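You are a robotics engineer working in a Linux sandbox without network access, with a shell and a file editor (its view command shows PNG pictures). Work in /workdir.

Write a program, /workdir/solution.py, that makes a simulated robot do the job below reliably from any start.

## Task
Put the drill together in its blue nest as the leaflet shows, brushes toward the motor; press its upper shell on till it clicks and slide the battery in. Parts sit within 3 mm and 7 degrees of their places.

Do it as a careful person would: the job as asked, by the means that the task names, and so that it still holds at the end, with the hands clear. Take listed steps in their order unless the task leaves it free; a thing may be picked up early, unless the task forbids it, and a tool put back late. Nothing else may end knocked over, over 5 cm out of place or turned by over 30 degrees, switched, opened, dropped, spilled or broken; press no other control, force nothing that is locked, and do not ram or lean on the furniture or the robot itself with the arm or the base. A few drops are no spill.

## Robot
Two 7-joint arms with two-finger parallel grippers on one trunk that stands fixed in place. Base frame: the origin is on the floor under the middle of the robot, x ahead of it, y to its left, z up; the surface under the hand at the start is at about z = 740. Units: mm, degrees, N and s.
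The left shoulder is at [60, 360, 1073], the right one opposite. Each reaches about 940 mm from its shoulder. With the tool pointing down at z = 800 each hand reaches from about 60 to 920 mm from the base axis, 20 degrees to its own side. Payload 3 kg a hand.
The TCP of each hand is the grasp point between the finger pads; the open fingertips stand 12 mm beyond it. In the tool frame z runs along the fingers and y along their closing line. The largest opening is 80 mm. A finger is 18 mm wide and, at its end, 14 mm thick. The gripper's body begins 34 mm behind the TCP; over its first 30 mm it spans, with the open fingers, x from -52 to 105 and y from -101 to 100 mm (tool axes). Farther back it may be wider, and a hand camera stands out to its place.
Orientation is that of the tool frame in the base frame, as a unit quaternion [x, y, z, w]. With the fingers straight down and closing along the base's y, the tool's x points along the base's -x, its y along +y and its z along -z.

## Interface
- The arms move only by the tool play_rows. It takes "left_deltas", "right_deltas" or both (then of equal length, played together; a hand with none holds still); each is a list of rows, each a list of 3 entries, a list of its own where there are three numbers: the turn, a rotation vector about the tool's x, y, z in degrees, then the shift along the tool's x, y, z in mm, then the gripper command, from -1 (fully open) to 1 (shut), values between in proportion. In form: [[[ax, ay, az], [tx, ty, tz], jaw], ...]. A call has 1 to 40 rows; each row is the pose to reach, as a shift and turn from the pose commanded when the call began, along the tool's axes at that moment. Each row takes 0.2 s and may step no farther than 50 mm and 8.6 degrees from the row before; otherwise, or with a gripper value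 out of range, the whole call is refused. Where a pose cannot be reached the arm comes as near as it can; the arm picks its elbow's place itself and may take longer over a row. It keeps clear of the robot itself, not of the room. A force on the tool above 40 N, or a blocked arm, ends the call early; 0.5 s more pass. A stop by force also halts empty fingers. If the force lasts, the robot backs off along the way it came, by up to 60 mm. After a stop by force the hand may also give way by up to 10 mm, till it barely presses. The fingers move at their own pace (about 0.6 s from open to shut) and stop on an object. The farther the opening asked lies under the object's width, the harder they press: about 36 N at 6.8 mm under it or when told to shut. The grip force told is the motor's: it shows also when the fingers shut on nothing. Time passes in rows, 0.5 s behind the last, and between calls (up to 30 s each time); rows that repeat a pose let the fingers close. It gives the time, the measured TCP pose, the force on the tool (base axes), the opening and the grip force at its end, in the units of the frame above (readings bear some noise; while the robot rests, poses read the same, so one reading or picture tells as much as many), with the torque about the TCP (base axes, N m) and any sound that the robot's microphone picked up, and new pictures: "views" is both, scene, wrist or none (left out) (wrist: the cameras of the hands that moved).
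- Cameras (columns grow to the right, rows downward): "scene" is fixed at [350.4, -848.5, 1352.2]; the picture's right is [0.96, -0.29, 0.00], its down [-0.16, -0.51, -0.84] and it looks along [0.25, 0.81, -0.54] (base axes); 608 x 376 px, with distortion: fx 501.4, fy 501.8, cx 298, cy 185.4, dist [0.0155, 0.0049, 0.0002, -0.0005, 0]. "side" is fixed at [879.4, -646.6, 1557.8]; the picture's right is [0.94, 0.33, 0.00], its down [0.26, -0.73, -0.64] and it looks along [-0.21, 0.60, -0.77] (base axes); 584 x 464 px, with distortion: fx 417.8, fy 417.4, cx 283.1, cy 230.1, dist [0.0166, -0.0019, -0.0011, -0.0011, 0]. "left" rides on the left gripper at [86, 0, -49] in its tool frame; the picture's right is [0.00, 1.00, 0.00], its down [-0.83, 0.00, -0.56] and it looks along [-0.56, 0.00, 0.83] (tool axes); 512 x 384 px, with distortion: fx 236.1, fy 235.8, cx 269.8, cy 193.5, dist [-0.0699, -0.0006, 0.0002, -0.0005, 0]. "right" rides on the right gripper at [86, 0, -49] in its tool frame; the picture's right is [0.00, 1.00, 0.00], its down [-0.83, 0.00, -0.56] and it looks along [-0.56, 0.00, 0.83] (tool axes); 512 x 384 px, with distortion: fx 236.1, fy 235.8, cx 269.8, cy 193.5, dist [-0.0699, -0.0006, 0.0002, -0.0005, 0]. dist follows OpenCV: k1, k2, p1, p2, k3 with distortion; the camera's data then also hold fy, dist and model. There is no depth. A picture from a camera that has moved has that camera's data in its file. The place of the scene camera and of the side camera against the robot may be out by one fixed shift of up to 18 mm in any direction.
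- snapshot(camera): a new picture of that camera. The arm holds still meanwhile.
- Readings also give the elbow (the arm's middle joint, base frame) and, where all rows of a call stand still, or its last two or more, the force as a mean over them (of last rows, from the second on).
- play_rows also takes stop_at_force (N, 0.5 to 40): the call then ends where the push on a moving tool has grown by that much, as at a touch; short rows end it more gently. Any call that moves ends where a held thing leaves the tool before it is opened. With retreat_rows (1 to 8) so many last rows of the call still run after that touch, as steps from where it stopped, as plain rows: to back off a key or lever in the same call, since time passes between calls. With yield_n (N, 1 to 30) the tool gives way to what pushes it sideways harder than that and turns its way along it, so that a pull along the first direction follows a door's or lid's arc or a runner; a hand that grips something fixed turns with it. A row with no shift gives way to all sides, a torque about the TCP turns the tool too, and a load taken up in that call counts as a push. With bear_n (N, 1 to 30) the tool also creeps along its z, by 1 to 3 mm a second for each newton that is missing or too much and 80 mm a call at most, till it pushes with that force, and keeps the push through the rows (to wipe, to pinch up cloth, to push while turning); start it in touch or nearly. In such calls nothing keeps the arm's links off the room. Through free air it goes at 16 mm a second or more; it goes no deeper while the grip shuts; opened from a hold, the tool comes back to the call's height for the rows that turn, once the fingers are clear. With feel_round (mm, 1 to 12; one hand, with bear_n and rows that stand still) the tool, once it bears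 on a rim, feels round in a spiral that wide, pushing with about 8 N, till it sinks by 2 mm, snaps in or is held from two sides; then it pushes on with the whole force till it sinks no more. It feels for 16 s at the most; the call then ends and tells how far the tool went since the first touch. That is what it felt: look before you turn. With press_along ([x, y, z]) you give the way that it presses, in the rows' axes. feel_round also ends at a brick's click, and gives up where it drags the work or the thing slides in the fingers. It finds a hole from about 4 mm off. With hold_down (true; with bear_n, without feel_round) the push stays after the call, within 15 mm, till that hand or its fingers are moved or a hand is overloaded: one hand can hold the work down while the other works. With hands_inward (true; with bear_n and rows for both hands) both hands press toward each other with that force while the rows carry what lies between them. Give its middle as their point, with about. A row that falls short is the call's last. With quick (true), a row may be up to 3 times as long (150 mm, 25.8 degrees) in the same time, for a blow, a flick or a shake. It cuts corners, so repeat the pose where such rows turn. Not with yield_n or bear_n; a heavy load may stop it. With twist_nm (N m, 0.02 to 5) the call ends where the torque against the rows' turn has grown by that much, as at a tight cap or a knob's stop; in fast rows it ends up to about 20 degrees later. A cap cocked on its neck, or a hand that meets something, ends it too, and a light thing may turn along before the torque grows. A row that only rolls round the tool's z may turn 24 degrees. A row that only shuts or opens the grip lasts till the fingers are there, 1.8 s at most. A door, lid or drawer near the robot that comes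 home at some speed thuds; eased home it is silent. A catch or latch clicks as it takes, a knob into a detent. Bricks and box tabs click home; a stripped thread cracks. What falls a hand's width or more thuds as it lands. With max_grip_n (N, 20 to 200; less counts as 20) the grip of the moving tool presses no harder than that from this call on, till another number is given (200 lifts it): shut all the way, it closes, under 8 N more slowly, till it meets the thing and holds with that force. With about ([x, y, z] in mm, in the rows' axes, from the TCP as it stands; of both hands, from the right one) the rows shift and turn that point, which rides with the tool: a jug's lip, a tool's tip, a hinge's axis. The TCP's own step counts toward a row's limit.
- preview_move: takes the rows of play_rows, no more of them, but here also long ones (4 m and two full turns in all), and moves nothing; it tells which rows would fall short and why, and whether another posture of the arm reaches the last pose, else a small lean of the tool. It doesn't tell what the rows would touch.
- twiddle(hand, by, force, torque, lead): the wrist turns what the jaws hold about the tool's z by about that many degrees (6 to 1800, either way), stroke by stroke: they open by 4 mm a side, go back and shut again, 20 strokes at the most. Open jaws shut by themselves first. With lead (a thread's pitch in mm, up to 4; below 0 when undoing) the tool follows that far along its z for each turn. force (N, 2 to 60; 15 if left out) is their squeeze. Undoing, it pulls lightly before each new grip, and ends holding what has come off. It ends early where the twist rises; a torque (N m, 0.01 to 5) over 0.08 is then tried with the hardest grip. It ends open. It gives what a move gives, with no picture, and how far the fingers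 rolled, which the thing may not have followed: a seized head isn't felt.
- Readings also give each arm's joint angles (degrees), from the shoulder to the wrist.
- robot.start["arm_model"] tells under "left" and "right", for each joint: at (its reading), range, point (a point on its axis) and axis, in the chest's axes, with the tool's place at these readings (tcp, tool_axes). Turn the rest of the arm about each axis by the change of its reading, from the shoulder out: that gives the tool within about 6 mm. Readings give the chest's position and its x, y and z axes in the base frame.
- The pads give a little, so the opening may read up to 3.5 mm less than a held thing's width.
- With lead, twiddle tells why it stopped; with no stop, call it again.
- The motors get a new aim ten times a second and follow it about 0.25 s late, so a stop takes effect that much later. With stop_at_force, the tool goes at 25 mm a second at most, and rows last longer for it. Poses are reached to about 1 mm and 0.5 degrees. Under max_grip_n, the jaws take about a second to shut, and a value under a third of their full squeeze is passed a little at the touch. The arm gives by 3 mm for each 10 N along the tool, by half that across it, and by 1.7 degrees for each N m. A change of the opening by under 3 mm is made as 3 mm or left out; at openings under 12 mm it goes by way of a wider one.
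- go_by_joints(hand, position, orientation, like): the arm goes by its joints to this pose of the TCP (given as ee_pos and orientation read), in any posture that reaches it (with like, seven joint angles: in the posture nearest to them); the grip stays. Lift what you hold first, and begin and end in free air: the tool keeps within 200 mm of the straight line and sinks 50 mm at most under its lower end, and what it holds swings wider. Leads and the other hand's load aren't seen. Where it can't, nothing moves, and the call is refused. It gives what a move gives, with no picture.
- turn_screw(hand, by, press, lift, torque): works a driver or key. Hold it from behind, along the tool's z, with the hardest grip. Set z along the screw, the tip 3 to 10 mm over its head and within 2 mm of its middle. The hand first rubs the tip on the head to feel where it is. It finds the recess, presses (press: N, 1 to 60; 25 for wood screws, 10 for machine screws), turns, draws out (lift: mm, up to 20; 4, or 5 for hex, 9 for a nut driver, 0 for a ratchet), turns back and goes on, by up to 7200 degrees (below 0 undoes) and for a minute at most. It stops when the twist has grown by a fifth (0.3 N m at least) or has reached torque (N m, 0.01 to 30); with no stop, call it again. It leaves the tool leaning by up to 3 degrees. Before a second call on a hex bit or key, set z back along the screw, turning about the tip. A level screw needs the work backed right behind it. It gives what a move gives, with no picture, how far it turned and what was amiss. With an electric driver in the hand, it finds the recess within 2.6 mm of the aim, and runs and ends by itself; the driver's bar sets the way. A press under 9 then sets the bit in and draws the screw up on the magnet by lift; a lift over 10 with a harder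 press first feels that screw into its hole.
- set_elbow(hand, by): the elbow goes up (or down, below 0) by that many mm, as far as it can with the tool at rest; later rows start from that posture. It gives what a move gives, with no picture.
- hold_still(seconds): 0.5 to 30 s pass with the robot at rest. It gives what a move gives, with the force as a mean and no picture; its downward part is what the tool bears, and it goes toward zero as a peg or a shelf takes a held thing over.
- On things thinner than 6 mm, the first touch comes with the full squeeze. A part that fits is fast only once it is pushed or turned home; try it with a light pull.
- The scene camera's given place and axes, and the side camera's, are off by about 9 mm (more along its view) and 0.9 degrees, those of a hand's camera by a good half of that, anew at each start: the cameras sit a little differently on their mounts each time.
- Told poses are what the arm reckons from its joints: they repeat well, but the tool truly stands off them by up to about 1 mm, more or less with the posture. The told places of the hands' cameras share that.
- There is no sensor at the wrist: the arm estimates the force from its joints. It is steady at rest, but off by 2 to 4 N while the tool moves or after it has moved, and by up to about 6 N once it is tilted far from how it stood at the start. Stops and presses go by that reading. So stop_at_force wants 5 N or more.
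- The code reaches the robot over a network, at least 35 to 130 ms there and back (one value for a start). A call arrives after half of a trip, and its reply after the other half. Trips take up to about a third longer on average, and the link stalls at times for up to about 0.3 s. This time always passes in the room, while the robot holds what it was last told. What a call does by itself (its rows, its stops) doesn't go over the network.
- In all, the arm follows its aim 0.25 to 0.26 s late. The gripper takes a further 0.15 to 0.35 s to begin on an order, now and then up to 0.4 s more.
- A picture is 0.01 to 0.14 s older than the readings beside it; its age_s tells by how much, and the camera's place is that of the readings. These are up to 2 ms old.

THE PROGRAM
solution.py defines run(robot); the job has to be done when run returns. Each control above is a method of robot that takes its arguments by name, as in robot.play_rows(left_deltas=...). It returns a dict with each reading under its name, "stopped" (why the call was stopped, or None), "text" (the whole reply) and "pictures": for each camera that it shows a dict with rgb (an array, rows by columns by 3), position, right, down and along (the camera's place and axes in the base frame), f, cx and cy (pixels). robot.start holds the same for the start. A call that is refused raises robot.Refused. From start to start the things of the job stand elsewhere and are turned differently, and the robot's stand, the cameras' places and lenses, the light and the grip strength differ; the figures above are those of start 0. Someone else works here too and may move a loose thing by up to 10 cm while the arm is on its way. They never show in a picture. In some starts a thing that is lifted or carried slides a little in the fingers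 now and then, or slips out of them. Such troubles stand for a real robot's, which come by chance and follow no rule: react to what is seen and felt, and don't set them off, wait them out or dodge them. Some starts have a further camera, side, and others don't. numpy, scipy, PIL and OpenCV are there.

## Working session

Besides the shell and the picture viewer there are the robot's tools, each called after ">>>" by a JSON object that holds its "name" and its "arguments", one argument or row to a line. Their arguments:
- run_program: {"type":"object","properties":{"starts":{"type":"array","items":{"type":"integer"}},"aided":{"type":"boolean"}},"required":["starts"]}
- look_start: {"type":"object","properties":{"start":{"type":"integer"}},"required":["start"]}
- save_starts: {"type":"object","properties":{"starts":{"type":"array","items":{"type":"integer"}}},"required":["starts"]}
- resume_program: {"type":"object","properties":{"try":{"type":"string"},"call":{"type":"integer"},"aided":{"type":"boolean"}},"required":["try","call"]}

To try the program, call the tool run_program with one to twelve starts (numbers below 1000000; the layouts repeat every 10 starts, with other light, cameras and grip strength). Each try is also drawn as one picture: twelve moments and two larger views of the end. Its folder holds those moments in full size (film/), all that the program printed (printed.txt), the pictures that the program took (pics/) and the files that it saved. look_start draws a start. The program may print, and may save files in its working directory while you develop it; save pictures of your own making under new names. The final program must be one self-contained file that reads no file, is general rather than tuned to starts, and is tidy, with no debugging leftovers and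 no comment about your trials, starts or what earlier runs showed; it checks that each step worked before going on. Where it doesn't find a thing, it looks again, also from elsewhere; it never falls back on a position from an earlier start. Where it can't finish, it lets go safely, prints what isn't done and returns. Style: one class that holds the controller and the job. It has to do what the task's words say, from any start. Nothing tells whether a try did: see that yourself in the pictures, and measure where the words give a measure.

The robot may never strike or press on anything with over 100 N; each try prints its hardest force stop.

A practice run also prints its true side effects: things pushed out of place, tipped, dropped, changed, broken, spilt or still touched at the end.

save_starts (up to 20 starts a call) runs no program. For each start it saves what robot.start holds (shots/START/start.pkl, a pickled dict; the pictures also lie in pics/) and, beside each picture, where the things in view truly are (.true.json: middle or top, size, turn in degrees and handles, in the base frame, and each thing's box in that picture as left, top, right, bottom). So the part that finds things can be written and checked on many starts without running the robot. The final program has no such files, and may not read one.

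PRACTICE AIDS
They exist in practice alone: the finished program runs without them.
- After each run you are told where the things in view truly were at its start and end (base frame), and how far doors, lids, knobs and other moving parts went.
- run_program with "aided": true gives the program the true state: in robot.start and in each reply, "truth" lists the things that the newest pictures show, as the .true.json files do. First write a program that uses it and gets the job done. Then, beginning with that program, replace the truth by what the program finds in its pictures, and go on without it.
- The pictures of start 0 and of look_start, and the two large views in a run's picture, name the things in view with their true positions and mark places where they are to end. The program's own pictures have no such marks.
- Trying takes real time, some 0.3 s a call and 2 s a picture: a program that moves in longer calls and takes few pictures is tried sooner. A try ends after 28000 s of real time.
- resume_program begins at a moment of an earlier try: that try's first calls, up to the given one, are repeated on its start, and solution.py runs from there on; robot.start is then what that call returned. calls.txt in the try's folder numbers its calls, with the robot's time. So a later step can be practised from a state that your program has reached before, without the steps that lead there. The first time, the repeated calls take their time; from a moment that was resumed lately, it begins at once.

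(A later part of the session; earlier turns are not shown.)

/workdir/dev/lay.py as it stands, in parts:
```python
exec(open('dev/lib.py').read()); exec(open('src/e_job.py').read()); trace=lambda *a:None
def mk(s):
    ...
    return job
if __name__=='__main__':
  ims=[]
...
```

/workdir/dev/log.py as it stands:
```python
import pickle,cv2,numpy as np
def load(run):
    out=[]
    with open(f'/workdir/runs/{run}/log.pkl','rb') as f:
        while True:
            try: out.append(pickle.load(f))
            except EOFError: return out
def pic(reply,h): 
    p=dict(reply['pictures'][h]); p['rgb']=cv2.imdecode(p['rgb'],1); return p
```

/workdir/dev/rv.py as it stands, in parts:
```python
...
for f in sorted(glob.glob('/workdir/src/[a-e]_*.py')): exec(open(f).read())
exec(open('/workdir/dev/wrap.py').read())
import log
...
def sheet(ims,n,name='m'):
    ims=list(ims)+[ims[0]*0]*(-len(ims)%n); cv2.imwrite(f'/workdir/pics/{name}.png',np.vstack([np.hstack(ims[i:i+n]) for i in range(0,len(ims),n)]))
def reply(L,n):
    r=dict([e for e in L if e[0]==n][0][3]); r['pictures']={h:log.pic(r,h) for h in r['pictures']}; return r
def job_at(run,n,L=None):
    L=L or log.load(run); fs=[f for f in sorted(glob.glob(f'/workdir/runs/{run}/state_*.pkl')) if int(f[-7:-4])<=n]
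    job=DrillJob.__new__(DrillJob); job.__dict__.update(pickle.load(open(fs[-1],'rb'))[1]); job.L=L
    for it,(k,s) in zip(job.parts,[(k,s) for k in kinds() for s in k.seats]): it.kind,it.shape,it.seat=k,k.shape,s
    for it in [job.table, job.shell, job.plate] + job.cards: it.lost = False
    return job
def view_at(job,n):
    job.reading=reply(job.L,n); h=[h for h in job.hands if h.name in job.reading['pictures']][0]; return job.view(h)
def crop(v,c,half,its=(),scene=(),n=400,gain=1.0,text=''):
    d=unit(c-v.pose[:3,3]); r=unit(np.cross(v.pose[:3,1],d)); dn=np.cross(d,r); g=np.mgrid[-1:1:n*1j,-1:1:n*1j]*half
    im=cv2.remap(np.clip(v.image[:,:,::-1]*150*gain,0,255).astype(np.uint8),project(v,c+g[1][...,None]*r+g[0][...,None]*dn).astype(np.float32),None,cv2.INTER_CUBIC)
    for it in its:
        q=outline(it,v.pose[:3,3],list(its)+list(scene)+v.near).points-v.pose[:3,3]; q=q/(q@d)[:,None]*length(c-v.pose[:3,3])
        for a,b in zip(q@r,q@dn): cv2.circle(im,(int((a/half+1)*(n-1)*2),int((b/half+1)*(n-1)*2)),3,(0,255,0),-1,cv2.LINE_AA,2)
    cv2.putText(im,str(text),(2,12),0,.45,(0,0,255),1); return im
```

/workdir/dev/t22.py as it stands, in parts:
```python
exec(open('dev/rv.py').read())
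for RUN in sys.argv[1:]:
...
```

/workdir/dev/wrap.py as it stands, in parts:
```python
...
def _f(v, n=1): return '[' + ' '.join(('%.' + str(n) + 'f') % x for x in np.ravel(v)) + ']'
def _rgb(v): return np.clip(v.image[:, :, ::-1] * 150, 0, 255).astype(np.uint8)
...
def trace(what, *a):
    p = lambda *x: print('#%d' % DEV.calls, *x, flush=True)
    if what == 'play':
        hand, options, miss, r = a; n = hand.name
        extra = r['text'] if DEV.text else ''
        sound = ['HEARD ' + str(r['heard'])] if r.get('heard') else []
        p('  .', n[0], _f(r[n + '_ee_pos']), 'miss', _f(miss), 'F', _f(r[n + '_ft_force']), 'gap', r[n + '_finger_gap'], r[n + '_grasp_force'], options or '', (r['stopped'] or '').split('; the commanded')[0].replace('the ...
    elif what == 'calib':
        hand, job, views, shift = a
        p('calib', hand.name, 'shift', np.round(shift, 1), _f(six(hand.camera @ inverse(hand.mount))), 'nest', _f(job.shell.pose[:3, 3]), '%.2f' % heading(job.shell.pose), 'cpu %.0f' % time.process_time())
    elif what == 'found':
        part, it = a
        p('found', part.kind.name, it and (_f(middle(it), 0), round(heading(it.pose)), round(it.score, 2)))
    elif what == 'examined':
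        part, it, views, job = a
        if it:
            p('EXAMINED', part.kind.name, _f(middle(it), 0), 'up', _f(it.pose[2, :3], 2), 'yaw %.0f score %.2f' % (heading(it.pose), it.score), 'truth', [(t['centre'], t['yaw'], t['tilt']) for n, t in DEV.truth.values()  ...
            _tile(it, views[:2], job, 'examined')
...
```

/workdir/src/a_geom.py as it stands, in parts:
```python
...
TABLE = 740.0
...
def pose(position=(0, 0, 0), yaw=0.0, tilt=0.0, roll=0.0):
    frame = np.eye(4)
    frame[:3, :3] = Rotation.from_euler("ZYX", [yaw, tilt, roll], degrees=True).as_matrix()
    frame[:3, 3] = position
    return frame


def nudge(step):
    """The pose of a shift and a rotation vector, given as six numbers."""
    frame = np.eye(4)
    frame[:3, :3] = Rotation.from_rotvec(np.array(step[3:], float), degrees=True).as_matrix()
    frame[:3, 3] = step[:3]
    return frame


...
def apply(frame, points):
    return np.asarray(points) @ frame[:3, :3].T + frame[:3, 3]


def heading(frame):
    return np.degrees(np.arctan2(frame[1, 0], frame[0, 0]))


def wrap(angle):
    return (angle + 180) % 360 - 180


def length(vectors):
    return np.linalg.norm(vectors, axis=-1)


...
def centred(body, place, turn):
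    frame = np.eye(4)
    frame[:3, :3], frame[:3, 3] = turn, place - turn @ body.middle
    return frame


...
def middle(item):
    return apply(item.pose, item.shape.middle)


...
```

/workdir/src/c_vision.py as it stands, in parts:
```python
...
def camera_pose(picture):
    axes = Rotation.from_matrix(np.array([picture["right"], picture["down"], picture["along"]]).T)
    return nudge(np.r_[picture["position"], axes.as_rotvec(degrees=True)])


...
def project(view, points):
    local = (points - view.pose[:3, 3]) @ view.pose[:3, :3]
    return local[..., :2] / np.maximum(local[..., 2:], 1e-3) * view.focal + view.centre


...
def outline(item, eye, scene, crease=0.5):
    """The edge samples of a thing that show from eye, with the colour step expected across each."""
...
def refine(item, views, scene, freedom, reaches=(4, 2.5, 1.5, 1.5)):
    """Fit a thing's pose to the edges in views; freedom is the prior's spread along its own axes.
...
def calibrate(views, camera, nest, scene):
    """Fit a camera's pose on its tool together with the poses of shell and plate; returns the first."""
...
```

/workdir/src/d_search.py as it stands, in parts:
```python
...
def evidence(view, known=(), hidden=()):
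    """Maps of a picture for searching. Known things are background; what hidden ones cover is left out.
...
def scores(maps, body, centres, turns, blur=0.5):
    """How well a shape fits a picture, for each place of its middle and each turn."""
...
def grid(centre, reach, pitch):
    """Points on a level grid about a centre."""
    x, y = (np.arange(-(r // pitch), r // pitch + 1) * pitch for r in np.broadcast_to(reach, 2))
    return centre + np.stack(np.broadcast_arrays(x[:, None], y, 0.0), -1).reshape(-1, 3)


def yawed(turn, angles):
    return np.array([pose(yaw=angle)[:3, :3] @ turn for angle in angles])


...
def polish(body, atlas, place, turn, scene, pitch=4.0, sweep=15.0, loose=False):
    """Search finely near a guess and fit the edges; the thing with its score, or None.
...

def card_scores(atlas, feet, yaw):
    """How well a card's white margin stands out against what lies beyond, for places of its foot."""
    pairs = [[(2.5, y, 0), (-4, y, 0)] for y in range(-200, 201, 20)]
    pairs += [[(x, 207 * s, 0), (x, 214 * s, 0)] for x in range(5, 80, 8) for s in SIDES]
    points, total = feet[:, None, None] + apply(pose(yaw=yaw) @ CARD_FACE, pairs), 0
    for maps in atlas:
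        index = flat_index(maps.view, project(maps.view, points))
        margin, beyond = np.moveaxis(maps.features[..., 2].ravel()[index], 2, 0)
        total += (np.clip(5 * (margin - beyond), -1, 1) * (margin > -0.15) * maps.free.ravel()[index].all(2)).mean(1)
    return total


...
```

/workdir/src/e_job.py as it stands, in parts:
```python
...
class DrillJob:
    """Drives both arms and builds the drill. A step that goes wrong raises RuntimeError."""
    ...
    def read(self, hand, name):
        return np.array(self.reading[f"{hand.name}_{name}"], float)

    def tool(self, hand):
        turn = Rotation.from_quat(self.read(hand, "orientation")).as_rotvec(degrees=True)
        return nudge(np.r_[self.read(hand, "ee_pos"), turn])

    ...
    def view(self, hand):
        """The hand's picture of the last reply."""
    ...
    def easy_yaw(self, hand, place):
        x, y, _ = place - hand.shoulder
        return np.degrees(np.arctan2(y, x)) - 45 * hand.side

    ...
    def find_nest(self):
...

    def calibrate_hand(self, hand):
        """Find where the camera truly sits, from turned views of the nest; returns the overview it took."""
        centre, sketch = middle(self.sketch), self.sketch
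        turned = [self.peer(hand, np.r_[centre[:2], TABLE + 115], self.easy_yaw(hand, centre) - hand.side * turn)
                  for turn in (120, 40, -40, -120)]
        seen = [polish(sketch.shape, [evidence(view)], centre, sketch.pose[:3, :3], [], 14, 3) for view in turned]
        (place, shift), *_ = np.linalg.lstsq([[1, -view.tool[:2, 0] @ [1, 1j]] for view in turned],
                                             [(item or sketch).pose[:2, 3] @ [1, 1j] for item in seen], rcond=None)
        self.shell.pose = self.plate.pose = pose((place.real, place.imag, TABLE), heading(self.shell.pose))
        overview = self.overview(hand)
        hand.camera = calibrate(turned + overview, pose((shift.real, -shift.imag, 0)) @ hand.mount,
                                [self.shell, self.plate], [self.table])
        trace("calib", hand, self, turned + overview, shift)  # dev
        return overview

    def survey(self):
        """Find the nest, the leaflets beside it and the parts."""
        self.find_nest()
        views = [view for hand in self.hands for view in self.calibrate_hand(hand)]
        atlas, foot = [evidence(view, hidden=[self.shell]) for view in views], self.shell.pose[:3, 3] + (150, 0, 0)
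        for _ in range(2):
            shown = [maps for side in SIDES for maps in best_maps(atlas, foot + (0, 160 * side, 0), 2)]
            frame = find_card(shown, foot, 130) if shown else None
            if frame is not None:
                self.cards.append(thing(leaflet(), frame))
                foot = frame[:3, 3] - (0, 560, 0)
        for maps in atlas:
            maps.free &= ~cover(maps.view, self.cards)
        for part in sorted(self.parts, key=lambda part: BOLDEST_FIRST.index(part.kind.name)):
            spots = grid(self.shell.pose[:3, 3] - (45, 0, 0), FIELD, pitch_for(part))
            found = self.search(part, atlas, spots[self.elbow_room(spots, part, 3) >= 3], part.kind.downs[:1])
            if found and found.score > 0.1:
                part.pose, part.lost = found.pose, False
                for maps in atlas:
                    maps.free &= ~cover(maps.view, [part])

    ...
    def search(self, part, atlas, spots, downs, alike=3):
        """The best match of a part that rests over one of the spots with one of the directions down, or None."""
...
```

```bash
cd /workdir; export OMP_NUM_THREADS=1 OPENBLAS_NUM_THREADS=1; cat > dev/t24.py <<'E'
# calibration replay
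exec(open('dev/rv.py').read())
trace=lambda *a:None
def fresh(run):
    L=log.load(run); job=DrillJob(Record(start=reply(L,0))); job.L=L
    job.shots={h.name:[e[0] for e in L[1:60] if list(e[3]['pictures'])==[h.name]][:10] for h in job.hands}
    def peer(hand,place,yaw=0): return view_at(job,job.shots[hand.name].pop(0))
    job.peer=peer; return job
if __name__=='__main__':
    job=fresh(sys.argv[1]); job.find_nest(); sk=job.sketch; print(middle(sk),sk.pose[:3,3],heading(sk.pose))
    ims=[]
    for h in job.hands:
        for k in range(4):
            v=job.peer(h,0); it=polish(sk.shape,[evidence(v)],middle(sk),sk.pose[:3,:3],[],14,3); print(h.name,it and (it.pose[:3,3],heading(it.pose),it.score))
            im=_rgb(v).copy()
            if it:
                for p in project(v,outline(it,v.pose[:3,3],[it]+v.near).points): cv2.circle(im,tuple(np.int32(p)),1,(0,255,0),-1)
            ims.append(cv2.resize(im,None,fx=.6,fy=.6))
    sheet(ims,4)
E
python3 dev/t24.py 026_start28
```

```text
[620.28 -69.63 753.64] [693.09 -98.69 738.64] -90.36456741289716
right (array([706.71, -76.48, 738.3 ]), np.float64(-90.42007529266102), 0.20234115079810175)
right (array([709.1 , -76.19, 738.41]), np.float64(-90.7033494116277), 0.13887549672076033)
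right (array([709.18, -77.57, 739.09]), np.float64(-90.39597552601326), 0.20612421900549632)
right (array([705.9 , -74.31, 738.72]), np.float64(-89.29285885062217), 0.28451281012825347)
left (array([696.9 , -74.75, 738.86]), np.float64(-88.2799252914746), 0.24707388935304261)
left (array([693.89, -79.75, 739.24]), np.float64(-88.30955807760195), 0.28146002466198294)
left (array([691.94, -96.01, 739.02]), np.float64(-92.86197528894006), 0.23565498168979498)
left (array([701.44, -87.8 , 738.86]), np.float64(-87.24546797324331), 0.24425444427397452)
```

View /workdir/pics/m.png

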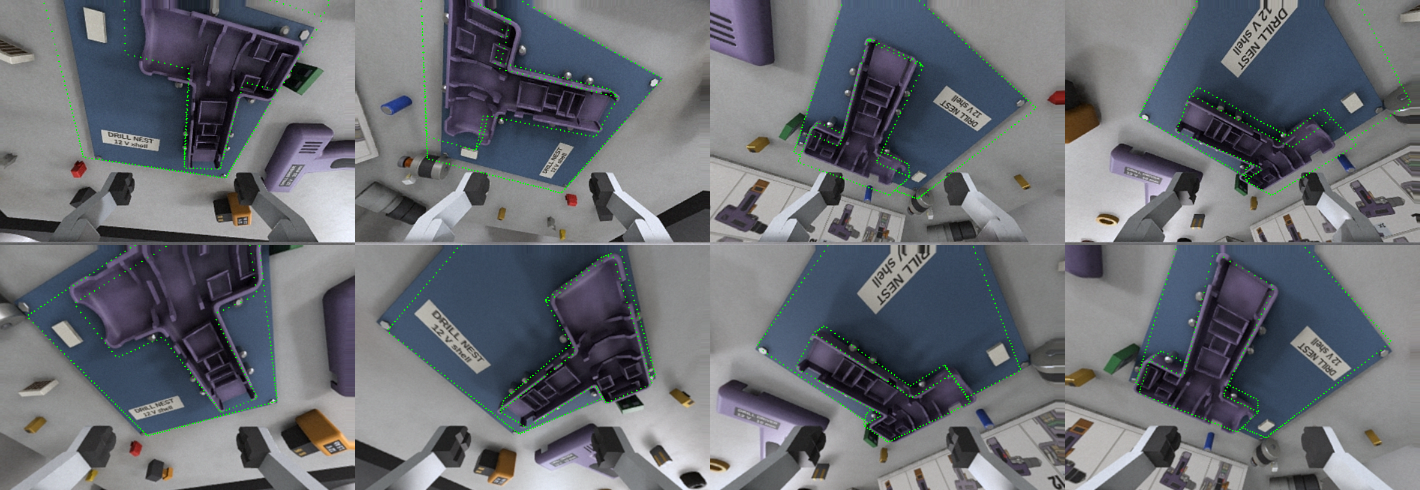

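```bash
cd /workdir; export OMP_NUM_THREADS=1 OPENBLAS_NUM_THREADS=1
python3 - <<'E'
p='src/e_job.py'; s=open(p).read()
old=s[s.index('    def calibrate_hand('):s.index('    def survey(')]
new='''    def calibrate_hand(self, hand):
        """Find where the camera truly sits, from turned views of the nest; returns the overview it took."""
        centre, body, hand.camera = middle(self.sketch), self.sketch.shape, hand.mount
        turned = [self.peer(hand, np.r_[centre[:2], TABLE + 115], self.easy_yaw(hand, centre) - hand.side * turn)
                  for turn in (120, 40, -40, -120)]
        overview = self.overview(hand)
        shift, self.shell.pose = rough_shift(turned, body, self.sketch.pose)
        self.plate.pose = self.shell.pose
        hand.camera = calibrate(turned + overview, pose(shift) @ hand.mount, [self.shell, self.plate], [self.table])
        support, _ = refine(self.shell, turned, [self.table, self.plate], np.zeros(6), (1.5,))
        trace("calib", hand, self, support, shift)  # dev
        if support < 0.35:
            raise RuntimeError(f"the {hand.name} camera's pictures do not fit the nest")
        self.sketch.pose = self.shell.pose
        return overview

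'''
s=s.replace(old,new); open(p,'w').write(s)
p='src/d_search.py'; s=open(p).read()
s=s.replace('''def card_scores(''','''def rough_shift(views, body, frame):
    """How far a camera is off its told place, from views of a shape on the table with the tool down and turned.

    Returns the shift in the tool's frame, and the shape's pose.
    """
    level = TABLE + body.middle[2]
    places = np.concatenate([grid(np.r_[apply(frame, body.middle)[:2], level + z], 42, 3) for z in range(-21, 22, 3)])
    yaws = heading(frame) + np.arange(-3, 4, 1.5)
    total = np.array([scores(evidence(view), body, places, yawed(np.eye(3), yaws), 3) for view in views])
    total = total.reshape(len(views), 15, -1, len(yaws))
    z, yaw = np.unravel_index(total.max(2).sum(0).argmax(), (15, len(yaws)))
    seen = places.reshape(15, -1, 3)[z, total[:, z, :, yaw].argmax(1)]
    (place, shift), *_ = np.linalg.lstsq([[1, -view.tool[:2, 0] @ [1, 1j]] for view in views],
                                         seen[:, :2] @ [1, 1j], rcond=None)
    return ((shift.real, -shift.imag, seen[0, 2] - level),
            centred(body, np.array([place.real, place.imag, level]), pose(yaw=yaws[yaw])[:3, :3]))


def card_scores(''')
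open(p,'w').write(s)
p='dev/wrap.py'; s=open(p).read()
s=s.replace("hand, job, views, shift = a","hand, job, support, shift = a").replace("'shift', np.round(shift, 1),","'shift', _f(shift), 'support %.2f' % support,")
open(p,'w').write(s)
E
cat > dev/t25.py <<'E'
exec(open('dev/t24.py').read().split("if __name__")[0])
out=[]
trace=lambda what,*a: out.append(a[2:]) if what=='calib' else None
rng=np.random.default_rng(1); plain=reply
for run in sys.argv[2:]:
    ref={}
    for k in range(int(sys.argv[1])):
        err={h:nudge(rng.normal(0,1,6)*[5,5,6,.4,.4,.4]*(k>0)) for h in ('left','right')}
        def reply(L,n):
            r=plain(L,n)
            for h in err:
                if h in r['pictures']:
                    p=r['pictures'][h]; T=camera_pose(p)@err[h]; p.update(position=T[:3,3],right=T[:3,0],down=T[:3,1],along=T[:3,2])
            return r
        job=fresh(run); t0=time.time(); txt=''
        try:
            job.find_nest(); txt+=_f(job.sketch.pose[:2,3],0)
            for h in job.hands:
                job.calibrate_hand(h); ref.setdefault(h.name,h.camera)
                txt+=' %s %s %s s%.2f nest %s %s'%(h.name[0],_f(out[-1][1],0),_f((h.camera-h.mount)[:3,3],0),out[-1][0],_f(job.shell.pose[:2,3]),'dev %.1f'%length((h.camera-ref[h.name])[:3,3]) if k else '')
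        except Exception as e: txt+=' FAIL '+repr(e)+str(out[-1:])
        print(run,k,txt,'%.0fs'%(time.time()-t0),flush=True)
E
(python3 dev/t25.py 5 026_start28 026_start20 026_start21 026_start22 026_start23 026_start24 > /tmp/a.txt 2>&1 & python3 dev/t25.py 4 024_start{4,5,6,7,8,9} 025_start15 025_start17 > /tmp/b.txt 2>&1; wait); cat /tmp/a.txt /tmp/b.txt
```

```text
Still running in the background as job /tmp/bash_jobs.1000/aa2b5c89f821 (pid 6553).
```

```bash
cat /tmp/a.txt /tmp/b.txt
```

```text
026_start28 0 [693 -99] r [8 2 -15] [9 1 -14] s0.74 nest [699.2 -84.0]  l [-4 8 6] [-4 7 4] s0.64 nest [698.4 -83.9]  16s
026_start28 1 [690 -100] r [6 3 -15] [8 5 -15] s0.74 nest [699.2 -84.0] dev 0.0 l [-8 11 6] [-6 11 6] s0.64 nest [698.4 -83.9] dev 0.0 19s
026_start28 2 [684 -104] r [-1 -10 -18] [3 -9 -15] s0.74 nest [699.2 -84.0] dev 0.0 l [-12 21 0] [-12 20 -1] s0.64 nest [698.4 -83.9] dev 0.0 17s
026_start28 3 [686 -102] r [1 3 -15] [5 2 -16] s0.74 nest [699.2 -84.0] dev 0.0 l [-11 13 0] [-10 9 -2] s0.64 nest [698.4 -83.9] dev 0.0 19s
026_start28 4 [704 -93] r [6 -0 -21] [8 -3 -22] s0.74 nest [699.2 -84.0] dev 0.0 l [2 5 6] [1 4 5] s0.64 nest [698.4 -83.9] dev 0.0 30s
026_start20 0 [694 -92] r [-2 -0 -3] [-0 -1 -2] s0.69 nest [698.4 -83.4]  l [-5 3 0] [-4 -1 -2] s0.61 nest [698.7 -84.2]  18s
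026_start20 1 [695 -97] r [-1 4 -9] [1 -0 -7] s0.69 nest [698.4 -83.4] dev 0.0 l [-2 8 0] [0 3 -1] s0.61 nest [698.7 -84.2] dev 0.0 18s
026_start20 2 [695 -87] r [-2 -6 0] [1 -5 -0] s0.69 nest [698.4 -83.4] dev 0.0 l [-3 -3 3] [-3 -6 3] s0.61 nest [698.7 -84.2] dev 0.0 17s
026_start20 3 [698 -91] r [3 1 -6] [7 0 -6] s0.69 nest [698.4 -83.4] dev 0.0 l [-10 4 6] [-8 -1 5] s0.61 nest [698.7 -84.2] dev 0.0 17s
026_start20 4 [690 -86] r [-7 1 0] [-3 -1 2] s0.69 nest [698.4 -83.4] dev 0.0 l [-7 -6 3] [-6 -10 1] s0.61 nest [698.7 -84.2] dev 0.0 18s
026_start21 0 [744 -131] r [-3 -4 0] [-3 -5 -1] s0.66 nest [749.2 -132.6]  l [-3 4 0] [-2 6 -1] s0.65 nest [748.8 -132.6]  16s
026_start21 1 [732 -131] r [-14 -4 0] [-11 -5 2] s0.66 nest [749.2 -132.6] dev 0.0 l [-2 7 3] [-2 8 1] s0.65 nest [748.8 -132.6] dev 0.0 14s
026_start21 2 [743 -127] r [-7 -8 3] [-9 -9 3] s0.66 nest [749.2 -132.6] dev 0.0 l [-6 1 0] [-5 3 -1] s0.65 nest [748.8 -132.6] dev 0.0 19s
026_start21 3 [745 -129] r [-3 -3 -3] [1 -2 -3] s0.66 nest [749.2 -132.6] dev 0.0 l [-9 8 9] [-9 12 10] s0.65 nest [748.8 -132.6] dev 0.0 17s
026_start21 4 [750 -136] r [-1 3 6] [-1 3 5] s0.66 nest [749.2 -132.6] dev 0.0 l [-4 7 0] [-3 9 -1] s0.65 nest [748.8 -132.6] dev 0.0 17s
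026_start22 0 [693 -86] r [-6 3 0] [-5 2 2] s0.74 nest [698.6 -83.1]  l [-0 -1 -6] [-1 -2 -9] s0.75 nest [698.9 -83.8]  17s
026_start22 1 [682 -89] r [-7 1 -12] [-3 -0 -10] s0.74 nest [698.6 -83.1] dev 0.0 l [-8 -7 -15] [-12 -7 -17] s0.76 nest [698.9 -83.8] dev 0.0 19s
026_start22 2 [690 -85] r [-9 0 0] [-9 -0 1] s0.74 nest [698.6 -83.1] dev 0.0 l [-8 5 -3] [-5 1 -3] s0.75 nest [698.9 -83.8] dev 0.0 21s
026_start22 3 [694 -87] r [-9 5 6] [-8 4 5] s0.74 nest [698.6 -83.1] dev 0.0 l [-2 2 -6] [-3 0 -8] s0.75 nest [698.9 -83.8] dev 0.0 20s
026_start22 4 [689 -86] r [-12 2 9] [-9 0 9] s0.74 nest [698.6 -83.1] dev 0.0 l [-3 7 -12] [-2 4 -13] s0.75 nest [698.9 -83.8] dev 0.0 19s
026_start23 0 [694 -82] r [-5 -1 0] [-4 -1 1] s0.73 nest [699.0 -83.3]  l [-5 8 3] [-1 7 1] s0.59 nest [699.3 -83.0]  18s
026_start23 1 [689 -86] r [-10 0 3] [-8 -3 4] s0.73 nest [699.0 -83.3] dev 0.0 l [-5 8 -3] [-2 6 -4] s0.59 nest [699.3 -83.0] dev 0.0 20s
026_start23 2 [682 -87] r [-15 3 12] [-11 2 14] s0.73 nest [699.0 -83.3] dev 0.0 l [-9 6 -3] [-7 7 -3] s0.59 nest [699.3 -83.0] dev 0.0 19s
026_start23 3 [693 -83] r [-6 0 6] [-5 1 6] s0.73 nest [699.0 -83.3] dev 0.0 l [-11 3 9] [-7 3 10] s0.59 nest [699.3 -83.0] dev 0.0 18s
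026_start23 4 [692 -76] r [-8 -5 6] [-6 -1 5] s0.73 nest [699.0 -83.3] dev 0.0 l [-10 13 6] [-5 14 5] s0.59 nest [699.3 -83.0] dev 0.0 18s
026_start24 0 [693 -133] r [-6 2 6] [-5 1 7] s0.61 nest [698.9 -134.1]  l [-4 1 0] [-1 1 1] s0.72 nest [699.1 -133.9]  19s
026_start24 1 [687 -141] r [1 11 12] [1 9 12] s0.61 nest [698.9 -134.1] dev 0.0 l [-9 7 0] [-6 4 1] s0.72 nest [699.1 -133.9] dev 0.0 17s
024_start4 0 [697 -139] r [-1 5 0] [-1 5 0] s0.70 nest [698.9 -133.5]  l [1 -3 -6] [5 -3 -6] s0.71 nest [699.1 -133.4]  16s
024_start4 1 [697 -140] r [-2 6 0] [-2 8 -1] s0.70 nest [698.9 -133.5] dev 0.0 l [0 -0 -6] [3 1 -4] s0.71 nest [699.1 -133.4] dev 0.0 18s
024_start4 2 [686 -128] r [-9 -9 -3] [-6 -6 -1] s0.70 nest [698.9 -133.5] dev 0.0 l [-4 11 -12] [-3 11 -11] s0.71 nest [699.1 -133.4] dev 0.0 16s
024_start4 3 [688 -140] r [-4 3 -3] [-5 5 -2] s0.70 nest [698.9 -133.5] dev 0.0 l [-5 0 -12] [-1 -0 -12] s0.71 nest [699.1 -133.4] dev 0.0 19s
024_start5 0 [697 -91] r [-2 7 0] [-2 7 -2] s0.62 nest [698.5 -82.7]  l [-2 -2 9] [-2 -0 6] s0.61 nest [699.8 -83.5]  28s
024_start5 1 [694 -86] r [-4 4 9] [-4 6 8] s0.63 nest [698.5 -82.7] dev 0.0 l [-2 -3 15] [-4 -1 12] s0.61 nest [699.8 -83.4] dev 0.0 18s
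024_start5 2 [709 -88] r [-1 11 -6] [-1 8 -7] s0.63 nest [698.5 -82.7] dev 0.0 l [0 3 9] [2 4 7] s0.61 nest [699.8 -83.5] dev 0.0 18s
024_start5 3 [696 -83] r [-0 2 0] [-1 3 -1] s0.63 nest [698.5 -82.7] dev 0.0 l [-0 -8 12] [-1 -5 11] s0.61 nest [699.8 -83.4] dev 0.0 18s
024_start6 0 [693 -90] r [-5 5 -3] [-4 4 -3] s0.63 nest [698.8 -83.6]  l [-1 4 3] [3 4 2] s0.71 nest [699.0 -83.9]  17s
024_start6 1 [690 -83] r [-8 7 0] [-7 4 1] s0.63 nest [698.8 -83.6] dev 0.0 l [-4 -4 6] [-0 -5 6] s0.71 nest [699.0 -83.9] dev 0.0 19s
024_start6 2 [694 -97] r [-5 13 3] [-5 10 3] s0.63 nest [698.8 -83.6] dev 0.0 l [-15 -8 9] [-12 -4 10] s0.71 nest [699.0 -83.9] dev 0.0 15s
024_start6 3 [701 -94] r [-16 5 0] [-13 4 -0] s0.63 nest [698.8 -83.6] dev 0.0 l [1 7 3] [3 6 4] s0.71 nest [699.0 -83.9] dev 0.0 15s
024_start7 0 [698 18] r [-1 -2 0] [-0 -3 -0] s0.79 nest [699.0 16.6]  l [3 0 -3] [4 1 -2] s0.58 nest [699.6 15.5]  19s
024_start7 1 [699 9] r [2 -2 -3] [3 1 -3] s0.79 nest [699.0 16.6] dev 0.0 l [-4 4 9] [-3 7 9] s0.58 nest [699.6 15.5] dev 0.0 17s
024_start7 2 [702 15] r [1 5 6] [1 6 5] s0.79 nest [699.0 16.6] dev 0.0 l [1 4 -3] [3 4 -2] s0.58 nest [699.6 15.5] dev 0.0 16s
024_start7 3 [697 22] r [-6 1 9] [-5 1 8] s0.79 nest [699.0 16.6] dev 0.0 l [-3 -4 0] [2 -2 3] s0.58 nest [699.6 15.5] dev 0.0 18s
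024_start8 0 [697 -90] r [-2 -2 0] [-0 -3 -1] s0.56 nest [698.9 -83.7]  l [-1 4 0] [3 2 -0] s0.61 nest [699.1 -83.8]  18s
024_start8 1 [692 -101] r [-6 -4 0] [-4 -6 -2] s0.56 nest [698.9 -83.7] dev 0.0 l [-7 9 6] [-2 5 6] s0.61 nest [699.1 -83.8] dev 0.0 21s
024_start8 2 [696 -90] r [-5 2 3] [-3 -2 2] s0.56 nest [698.9 -83.6] dev 0.0 l [-2 7 0] [1 4 1] s0.61 nest [699.1 -83.8] dev 0.0 21s
024_start8 3 [697 -92] r [-6 -2 6] [-4 -5 7] s0.56 nest [698.9 -83.6] dev 0.0 l [-2 11 -3] [1 8 -4] s0.61 nest [699.1 -83.8] dev 0.0 20s
024_start9 0 [695 -83] r [-11 4 9] [-10 4 7] s0.77 nest [698.9 -83.9]  l [4 2 -3] [7 1 -3] s0.47 nest [699.0 -83.9]  18s
024_start9 1 [691 -82] r [-13 3 9] [-14 2 11] s0.77 nest [698.9 -83.9] dev 0.0 l [3 2 -9] [7 -0 -8] s0.47 nest [699.0 -83.9] dev 0.0 20s
024_start9 2 [689 -77] r [-18 9 15] [-17 7 20] s0.77 nest [698.9 -83.8] dev 0.0 l [-2 0 -6] [2 1 -7] s0.47 nest [699.0 -83.9] dev 0.0 19s
024_start9 3 [698 -80] r [-12 7 12] [-11 6 13] s0.77 nest [698.9 -83.9] dev 0.0 l [-4 -3 6] [1 -3 6] s0.47 nest [699.0 -83.9] dev 0.0 18s
025_start15 0 [702 -87] r [2 0 -9] [3 -2 -10] s0.65 nest [699.0 -83.6]  l [3 0 3] [3 3 3] s0.77 nest [699.7 -84.3]  17s
025_start15 1 [702 -90] r [2 -8 -12] [4 -9 -11] s0.65 nest [699.0 -83.6] dev 0.0 l [1 3 6] [1 6 5] s0.77 nest [699.7 -84.3] dev 0.0 18s
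025_start15 2 [698 -97] r [9 10 -3] [8 6 -5] s0.65 nest [699.0 -83.6] dev 0.0 l [-1 6 3] [-1 6 2] s0.77 nest [699.7 -84.3] dev 0.0 17s
```

```bash
cd /workdir; export OMP_NUM_THREADS=1 OPENBLAS_NUM_THREADS=1; sed -i 's/if support < 0.35:/if support < 0.3:/' src/e_job.py; grep -vE "^#[0-9]+   \. " runs/026_start20/trace.txt | awk -F'[# ]' '$2>=345 && $2<=420' | cut -c1-200; cat > /tmp/v.py <<'E'
exec(open('dev/rv.py').read())
job=job_at('026_start20',350); ims=[]
for lo,hi,c in ((352,356,(572,81,756)),(370,374,(395,-129,813)),(406,414,(394,-128,804))):
    for e in job.L:
        if lo<=e[0]<=hi and e[3]['pictures'] and e[1]!='snapshot':
            ims.append(crop(view_at(job,e[0]),np.array(c,float),42,n=300,gain=1.9,text=e[0]))
sheet(ims,5)
E
python3 /tmp/v.py
```

```text
#345 PLAN trigger switch right cost 15 at [495 257 778 212 0 0] w 26 39   cpu 128 t 714
#346   recognise trigger switch [0.64] newest 0.64
#347   recognise trigger switch [0.73] newest 0.81
#348   recognise trigger switch [0.7] newest 0.66
#348   fit before grip support 0.62 spread [0.04 0.06 0.05 0.09 0.08 0.10] delta [-0.62 0.53 -0.26 -0.14 -0.12 0.18]
#355 found trigger switch ('[572 82 757]', 47, 0.62)
#355 found trigger switch ('[572 82 756]', 47, 0.64)
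#355 EXAMINED trigger switch [572 82 757] up [-0.00 0.00 -1.00] yaw 47 score 0.62 truth [([572.0, 81.0, 756.0], 47.0, 0)] cpu 140
#356 PLAN trigger switch right cost 11 at [572 82 764 47 -12 -0] w 26 39 battery to [400 -123 813 47 78 -0] cpu 142 t 747
#359   recognise battery [0.73] newest 0.67
#360   recognise trigger switch [0.67] newest 0.67
#361   recognise trigger switch [0.69] newest 0.71
#362   recognise trigger switch [0.65] newest 0.56
#362   fit before grip support 0.44 spread [0.06 0.03 0.04 0.09 0.09 0.13] delta [-0.10 -0.62 0.12 -0.04 -0.02 0.15]
#373 found trigger switch ('[394 -129 813]', 65, 0.39)
#373 found trigger switch ('[395 -129 813]', -152, 0.39)
#373 EXAMINED trigger switch [394 -129 813] up [-1.00 -0.00 -0.00] yaw 65 score 0.39 truth [([395.0, -129.0, 813.0], 122.0, 90)] cpu 157
#375 note parked right [9.20 10.30 -7.40 74.40 1.30 95.20 1.90] None
#376 PLAN trigger switch left cost 10 at [394 -129 818 -133 44 -0] w 26 39 battery to [398 -125 804 -133 -46 -0] cpu 158 t 833
#379   recognise battery [0.53] newest 0.54
#380   recognise trigger switch [0.15] newest 0.15
#383 note parked left [7.60 10.30 -5.50 74.30 1.00 95.40 2.50] None
#386 found trigger switch ('[394 -129 813]', 81, 0.41)
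#386 found trigger switch ('[395 -128 813]', -164, 0.42)
#386 EXAMINED trigger switch [394 -129 813] up [-1.00 -0.00 -0.00] yaw 81 score 0.41 truth [([395.0, -129.0, 813.0], 122.0, 90)] cpu 171
#388 note parked right [1.40 10.50 1.80 74.20 -0.30 95.50 3.20] None
#389 PLAN trigger switch left cost 12 at [387 -136 818 -133 35 -0] w 26 39 battery to [398 -125 814 -133 -55 0] cpu 171 t 891
#392   recognise battery [0.51] newest 0.52
#393   recognise trigger switch [0.17] newest 0.17
#394   recognise trigger switch [0.24] newest 0.28
#395   recognise trigger switch [0.23] newest 0.22
#395   fit before grip support 0.31 spread [0.15 0.07 0.06 0.25 0.08 0.09] delta [1.37 2.13 0.34 0.34 -0.17 -0.40]
#406 note parked left [4.00 10.20 -1.50 74.50 0.60 95.10 2.40] None
#409 found trigger switch ('[393 -128 804]', -133, 0.39)
#409 found trigger switch ('[393 -128 804]', -133, 0.39)
#409 EXAMINED trigger switch [393 -128 804] up [-0.00 -0.00 1.00] yaw -133 score 0.39 truth [([394.0, -128.0, 804.0], -133.0, 180)] cpu 182
#411 note parked right [-0.40 10.20 3.70 74.60 -0.50 95.00 3.00] None
#412 PLAN trigger switch left cost 7 at [385 -137 825 -43 0 0] w 26 39   cpu 183 t 972
#413   recognise trigger switch [0.36] newest 0.36
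#414   recognise trigger switch [0.41] newest 0.45
#415   recognise trigger switch [0.35] newest 0.23
#415   fit before grip support 0.41 spread [0.04 0.06 0.07 0.09 0.09 0.11] delta [-0.69 -2.54 -1.57 0.03 -0.23 0.14]
#419   fit in hand support 0.24 spread [0.10 0.00 0.07 0.27 0.21 0.30] delta [0.04 0.08 -0.22 0.39 -0.06 -0.52]
#419   fit shell support 0.67 spread [0.06 0.05 0.10 0.09 0.09 0.04] delta [0.77 0.26 0.25 0.00 0.00 0.06]
```

View /workdir/pics/m.png

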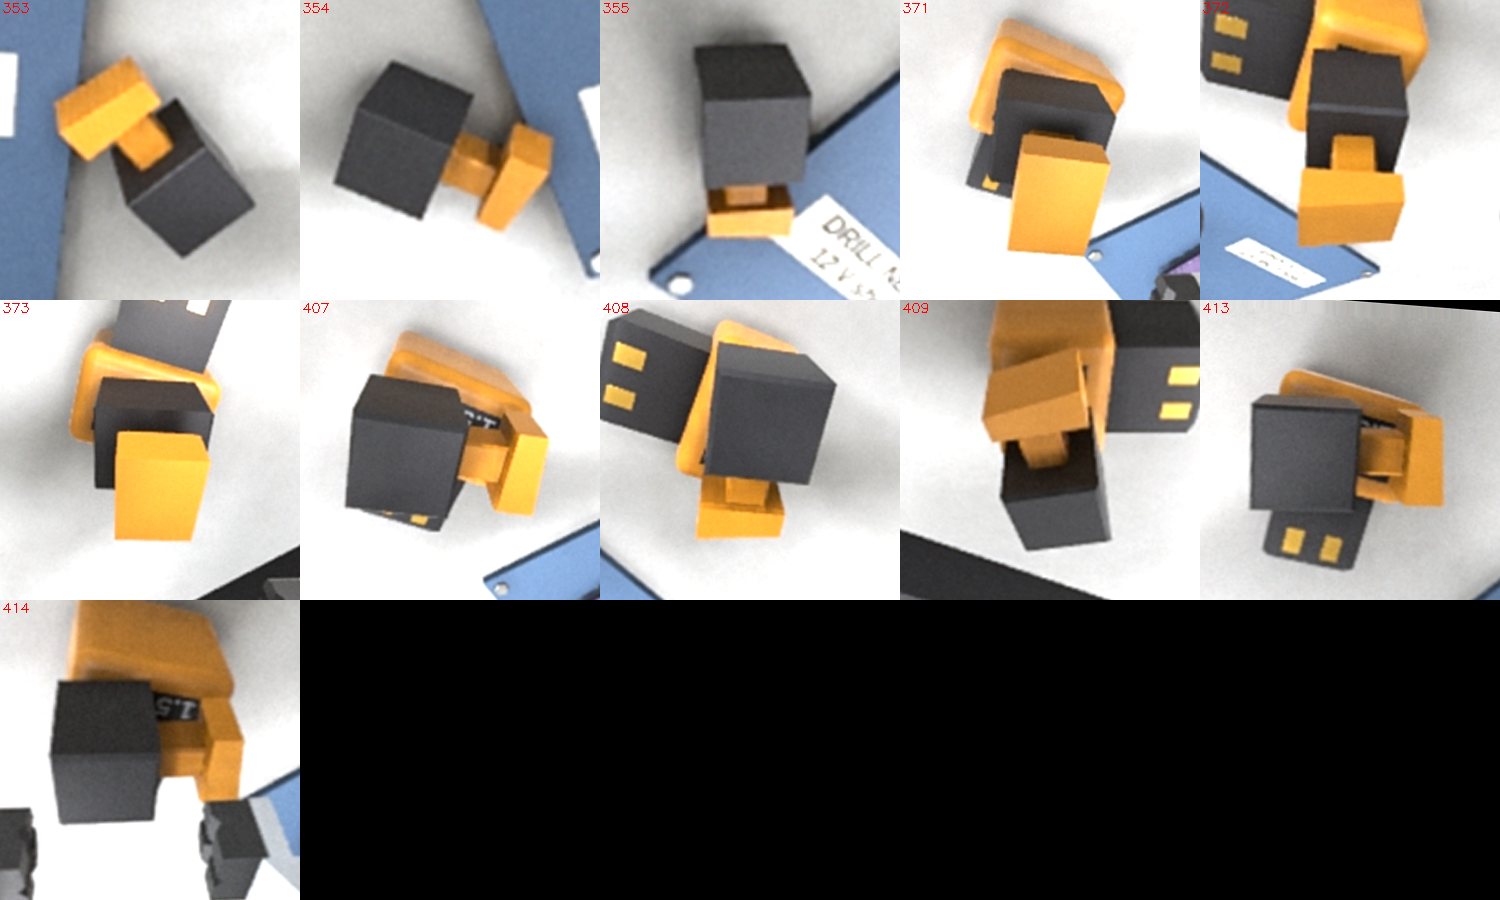

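```bash
cd /workdir; for r in runs/02[456]_start*; do grep -B2 "is not where it was" $r/trace.txt | grep recognise | sed "s|^|$(basename $r) |"; done; echo; cat runs/026_start2[0-4]/trace.txt | grep recognise | python3 -c "
import sys,re,collections
d=collections.defaultdict(list)
for l in sys.stdin:
    m=re.search(r'recognise (.*) \[(.*)\] newest (.*)',l); d[m[1]].append((max(eval('['+m[2]+']')),float(m[3])))
for k,v in d.items(): print(k,len(v),sorted(x[0] for x in v)[:4],sorted(x[1] for x in v)[:4])
"
```

```text
024_start4 #229   recognise belt clip [0.15] newest 0.15
024_start4 #245   recognise belt clip [0.13] newest 0.13
024_start5 #210   recognise motor [0.16] newest -0.03
024_start7 #114   recognise reversing lever [0.19, 0.06, 0.13, 0.06] newest -0.23
025_start12 #227   recognise belt clip [0.15] newest 0.04
025_start15 #48   recognise reversing lever [0.25, 0.03, 0.2, 0.02] newest -0.23
025_start17 #138   recognise brush holder [-0.22, -0.22, -0.23, -0.22] newest -0.22
025_start19 #119   recognise belt clip [0.17] newest -0.05
025_start19 #252   recognise work light [0.2, 0.05, 0.17, 0.07] newest -0.0
026_start20 #380   recognise trigger switch [0.15] newest 0.15
026_start28 #188   recognise brush holder [0.13, 0.04, 0.03, 0.06] newest 0.13
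026_start28 #196   recognise terminal block [-0.04, -0.05] newest -0.04
026_start28 #216   recognise brush holder [0.02, 0.16, 0.03, 0.09] newest 0.16
026_start28 #254   recognise dust filter [0.26, -0.1] newest 0.03
026_start28 #526   recognise reversing lever [-0.11] newest -0.11
026_start28 #599   recognise reversing lever [0.29] newest 0.01

brush holder 41 [0.55, 0.63, 0.65, 0.66] [0.55, 0.63, 0.65, 0.66]
dust filter 21 [0.53, 0.55, 0.56, 0.57] [0.53, 0.55, 0.56, 0.57]
reversing lever 15 [0.57, 0.63, 0.65, 0.67] [0.57, 0.67, 0.68, 0.68]
work light 24 [0.29, 0.31, 0.31, 0.32] [0.21, 0.22, 0.26, 0.26]
speed slide 18 [0.64, 0.68, 0.7, 0.72] [0.64, 0.68, 0.72, 0.74]
belt clip 15 [0.22, 0.22, 0.23, 0.23] [0.22, 0.23, 0.24, 0.27]
motor 24 [0.36, 0.36, 0.37, 0.4] [0.24, 0.33, 0.36, 0.37]
gear unit 18 [0.3, 0.31, 0.31, 0.32] [0.19, 0.21, 0.22, 0.24]
terminal block 18 [0.34, 0.36, 0.37, 0.41] [0.34, 0.36, 0.41, 0.42]
control board 21 [0.63, 0.67, 0.7, 0.7] [0.63, 0.67, 0.7, 0.7]
capacitor 15 [0.61, 0.62, 0.64, 0.68] [0.61, 0.64, 0.67, 0.68]
trigger switch 25 [0.15, 0.17, 0.23, 0.24] [0.15, 0.17, 0.22, 0.23]
battery 21 [0.51, 0.53, 0.59, 0.64] [0.45, 0.52, 0.54, 0.54]
upper shell 15 [0.39, 0.4, 0.43, 0.44] [0.23, 0.27, 0.28, 0.32]
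```

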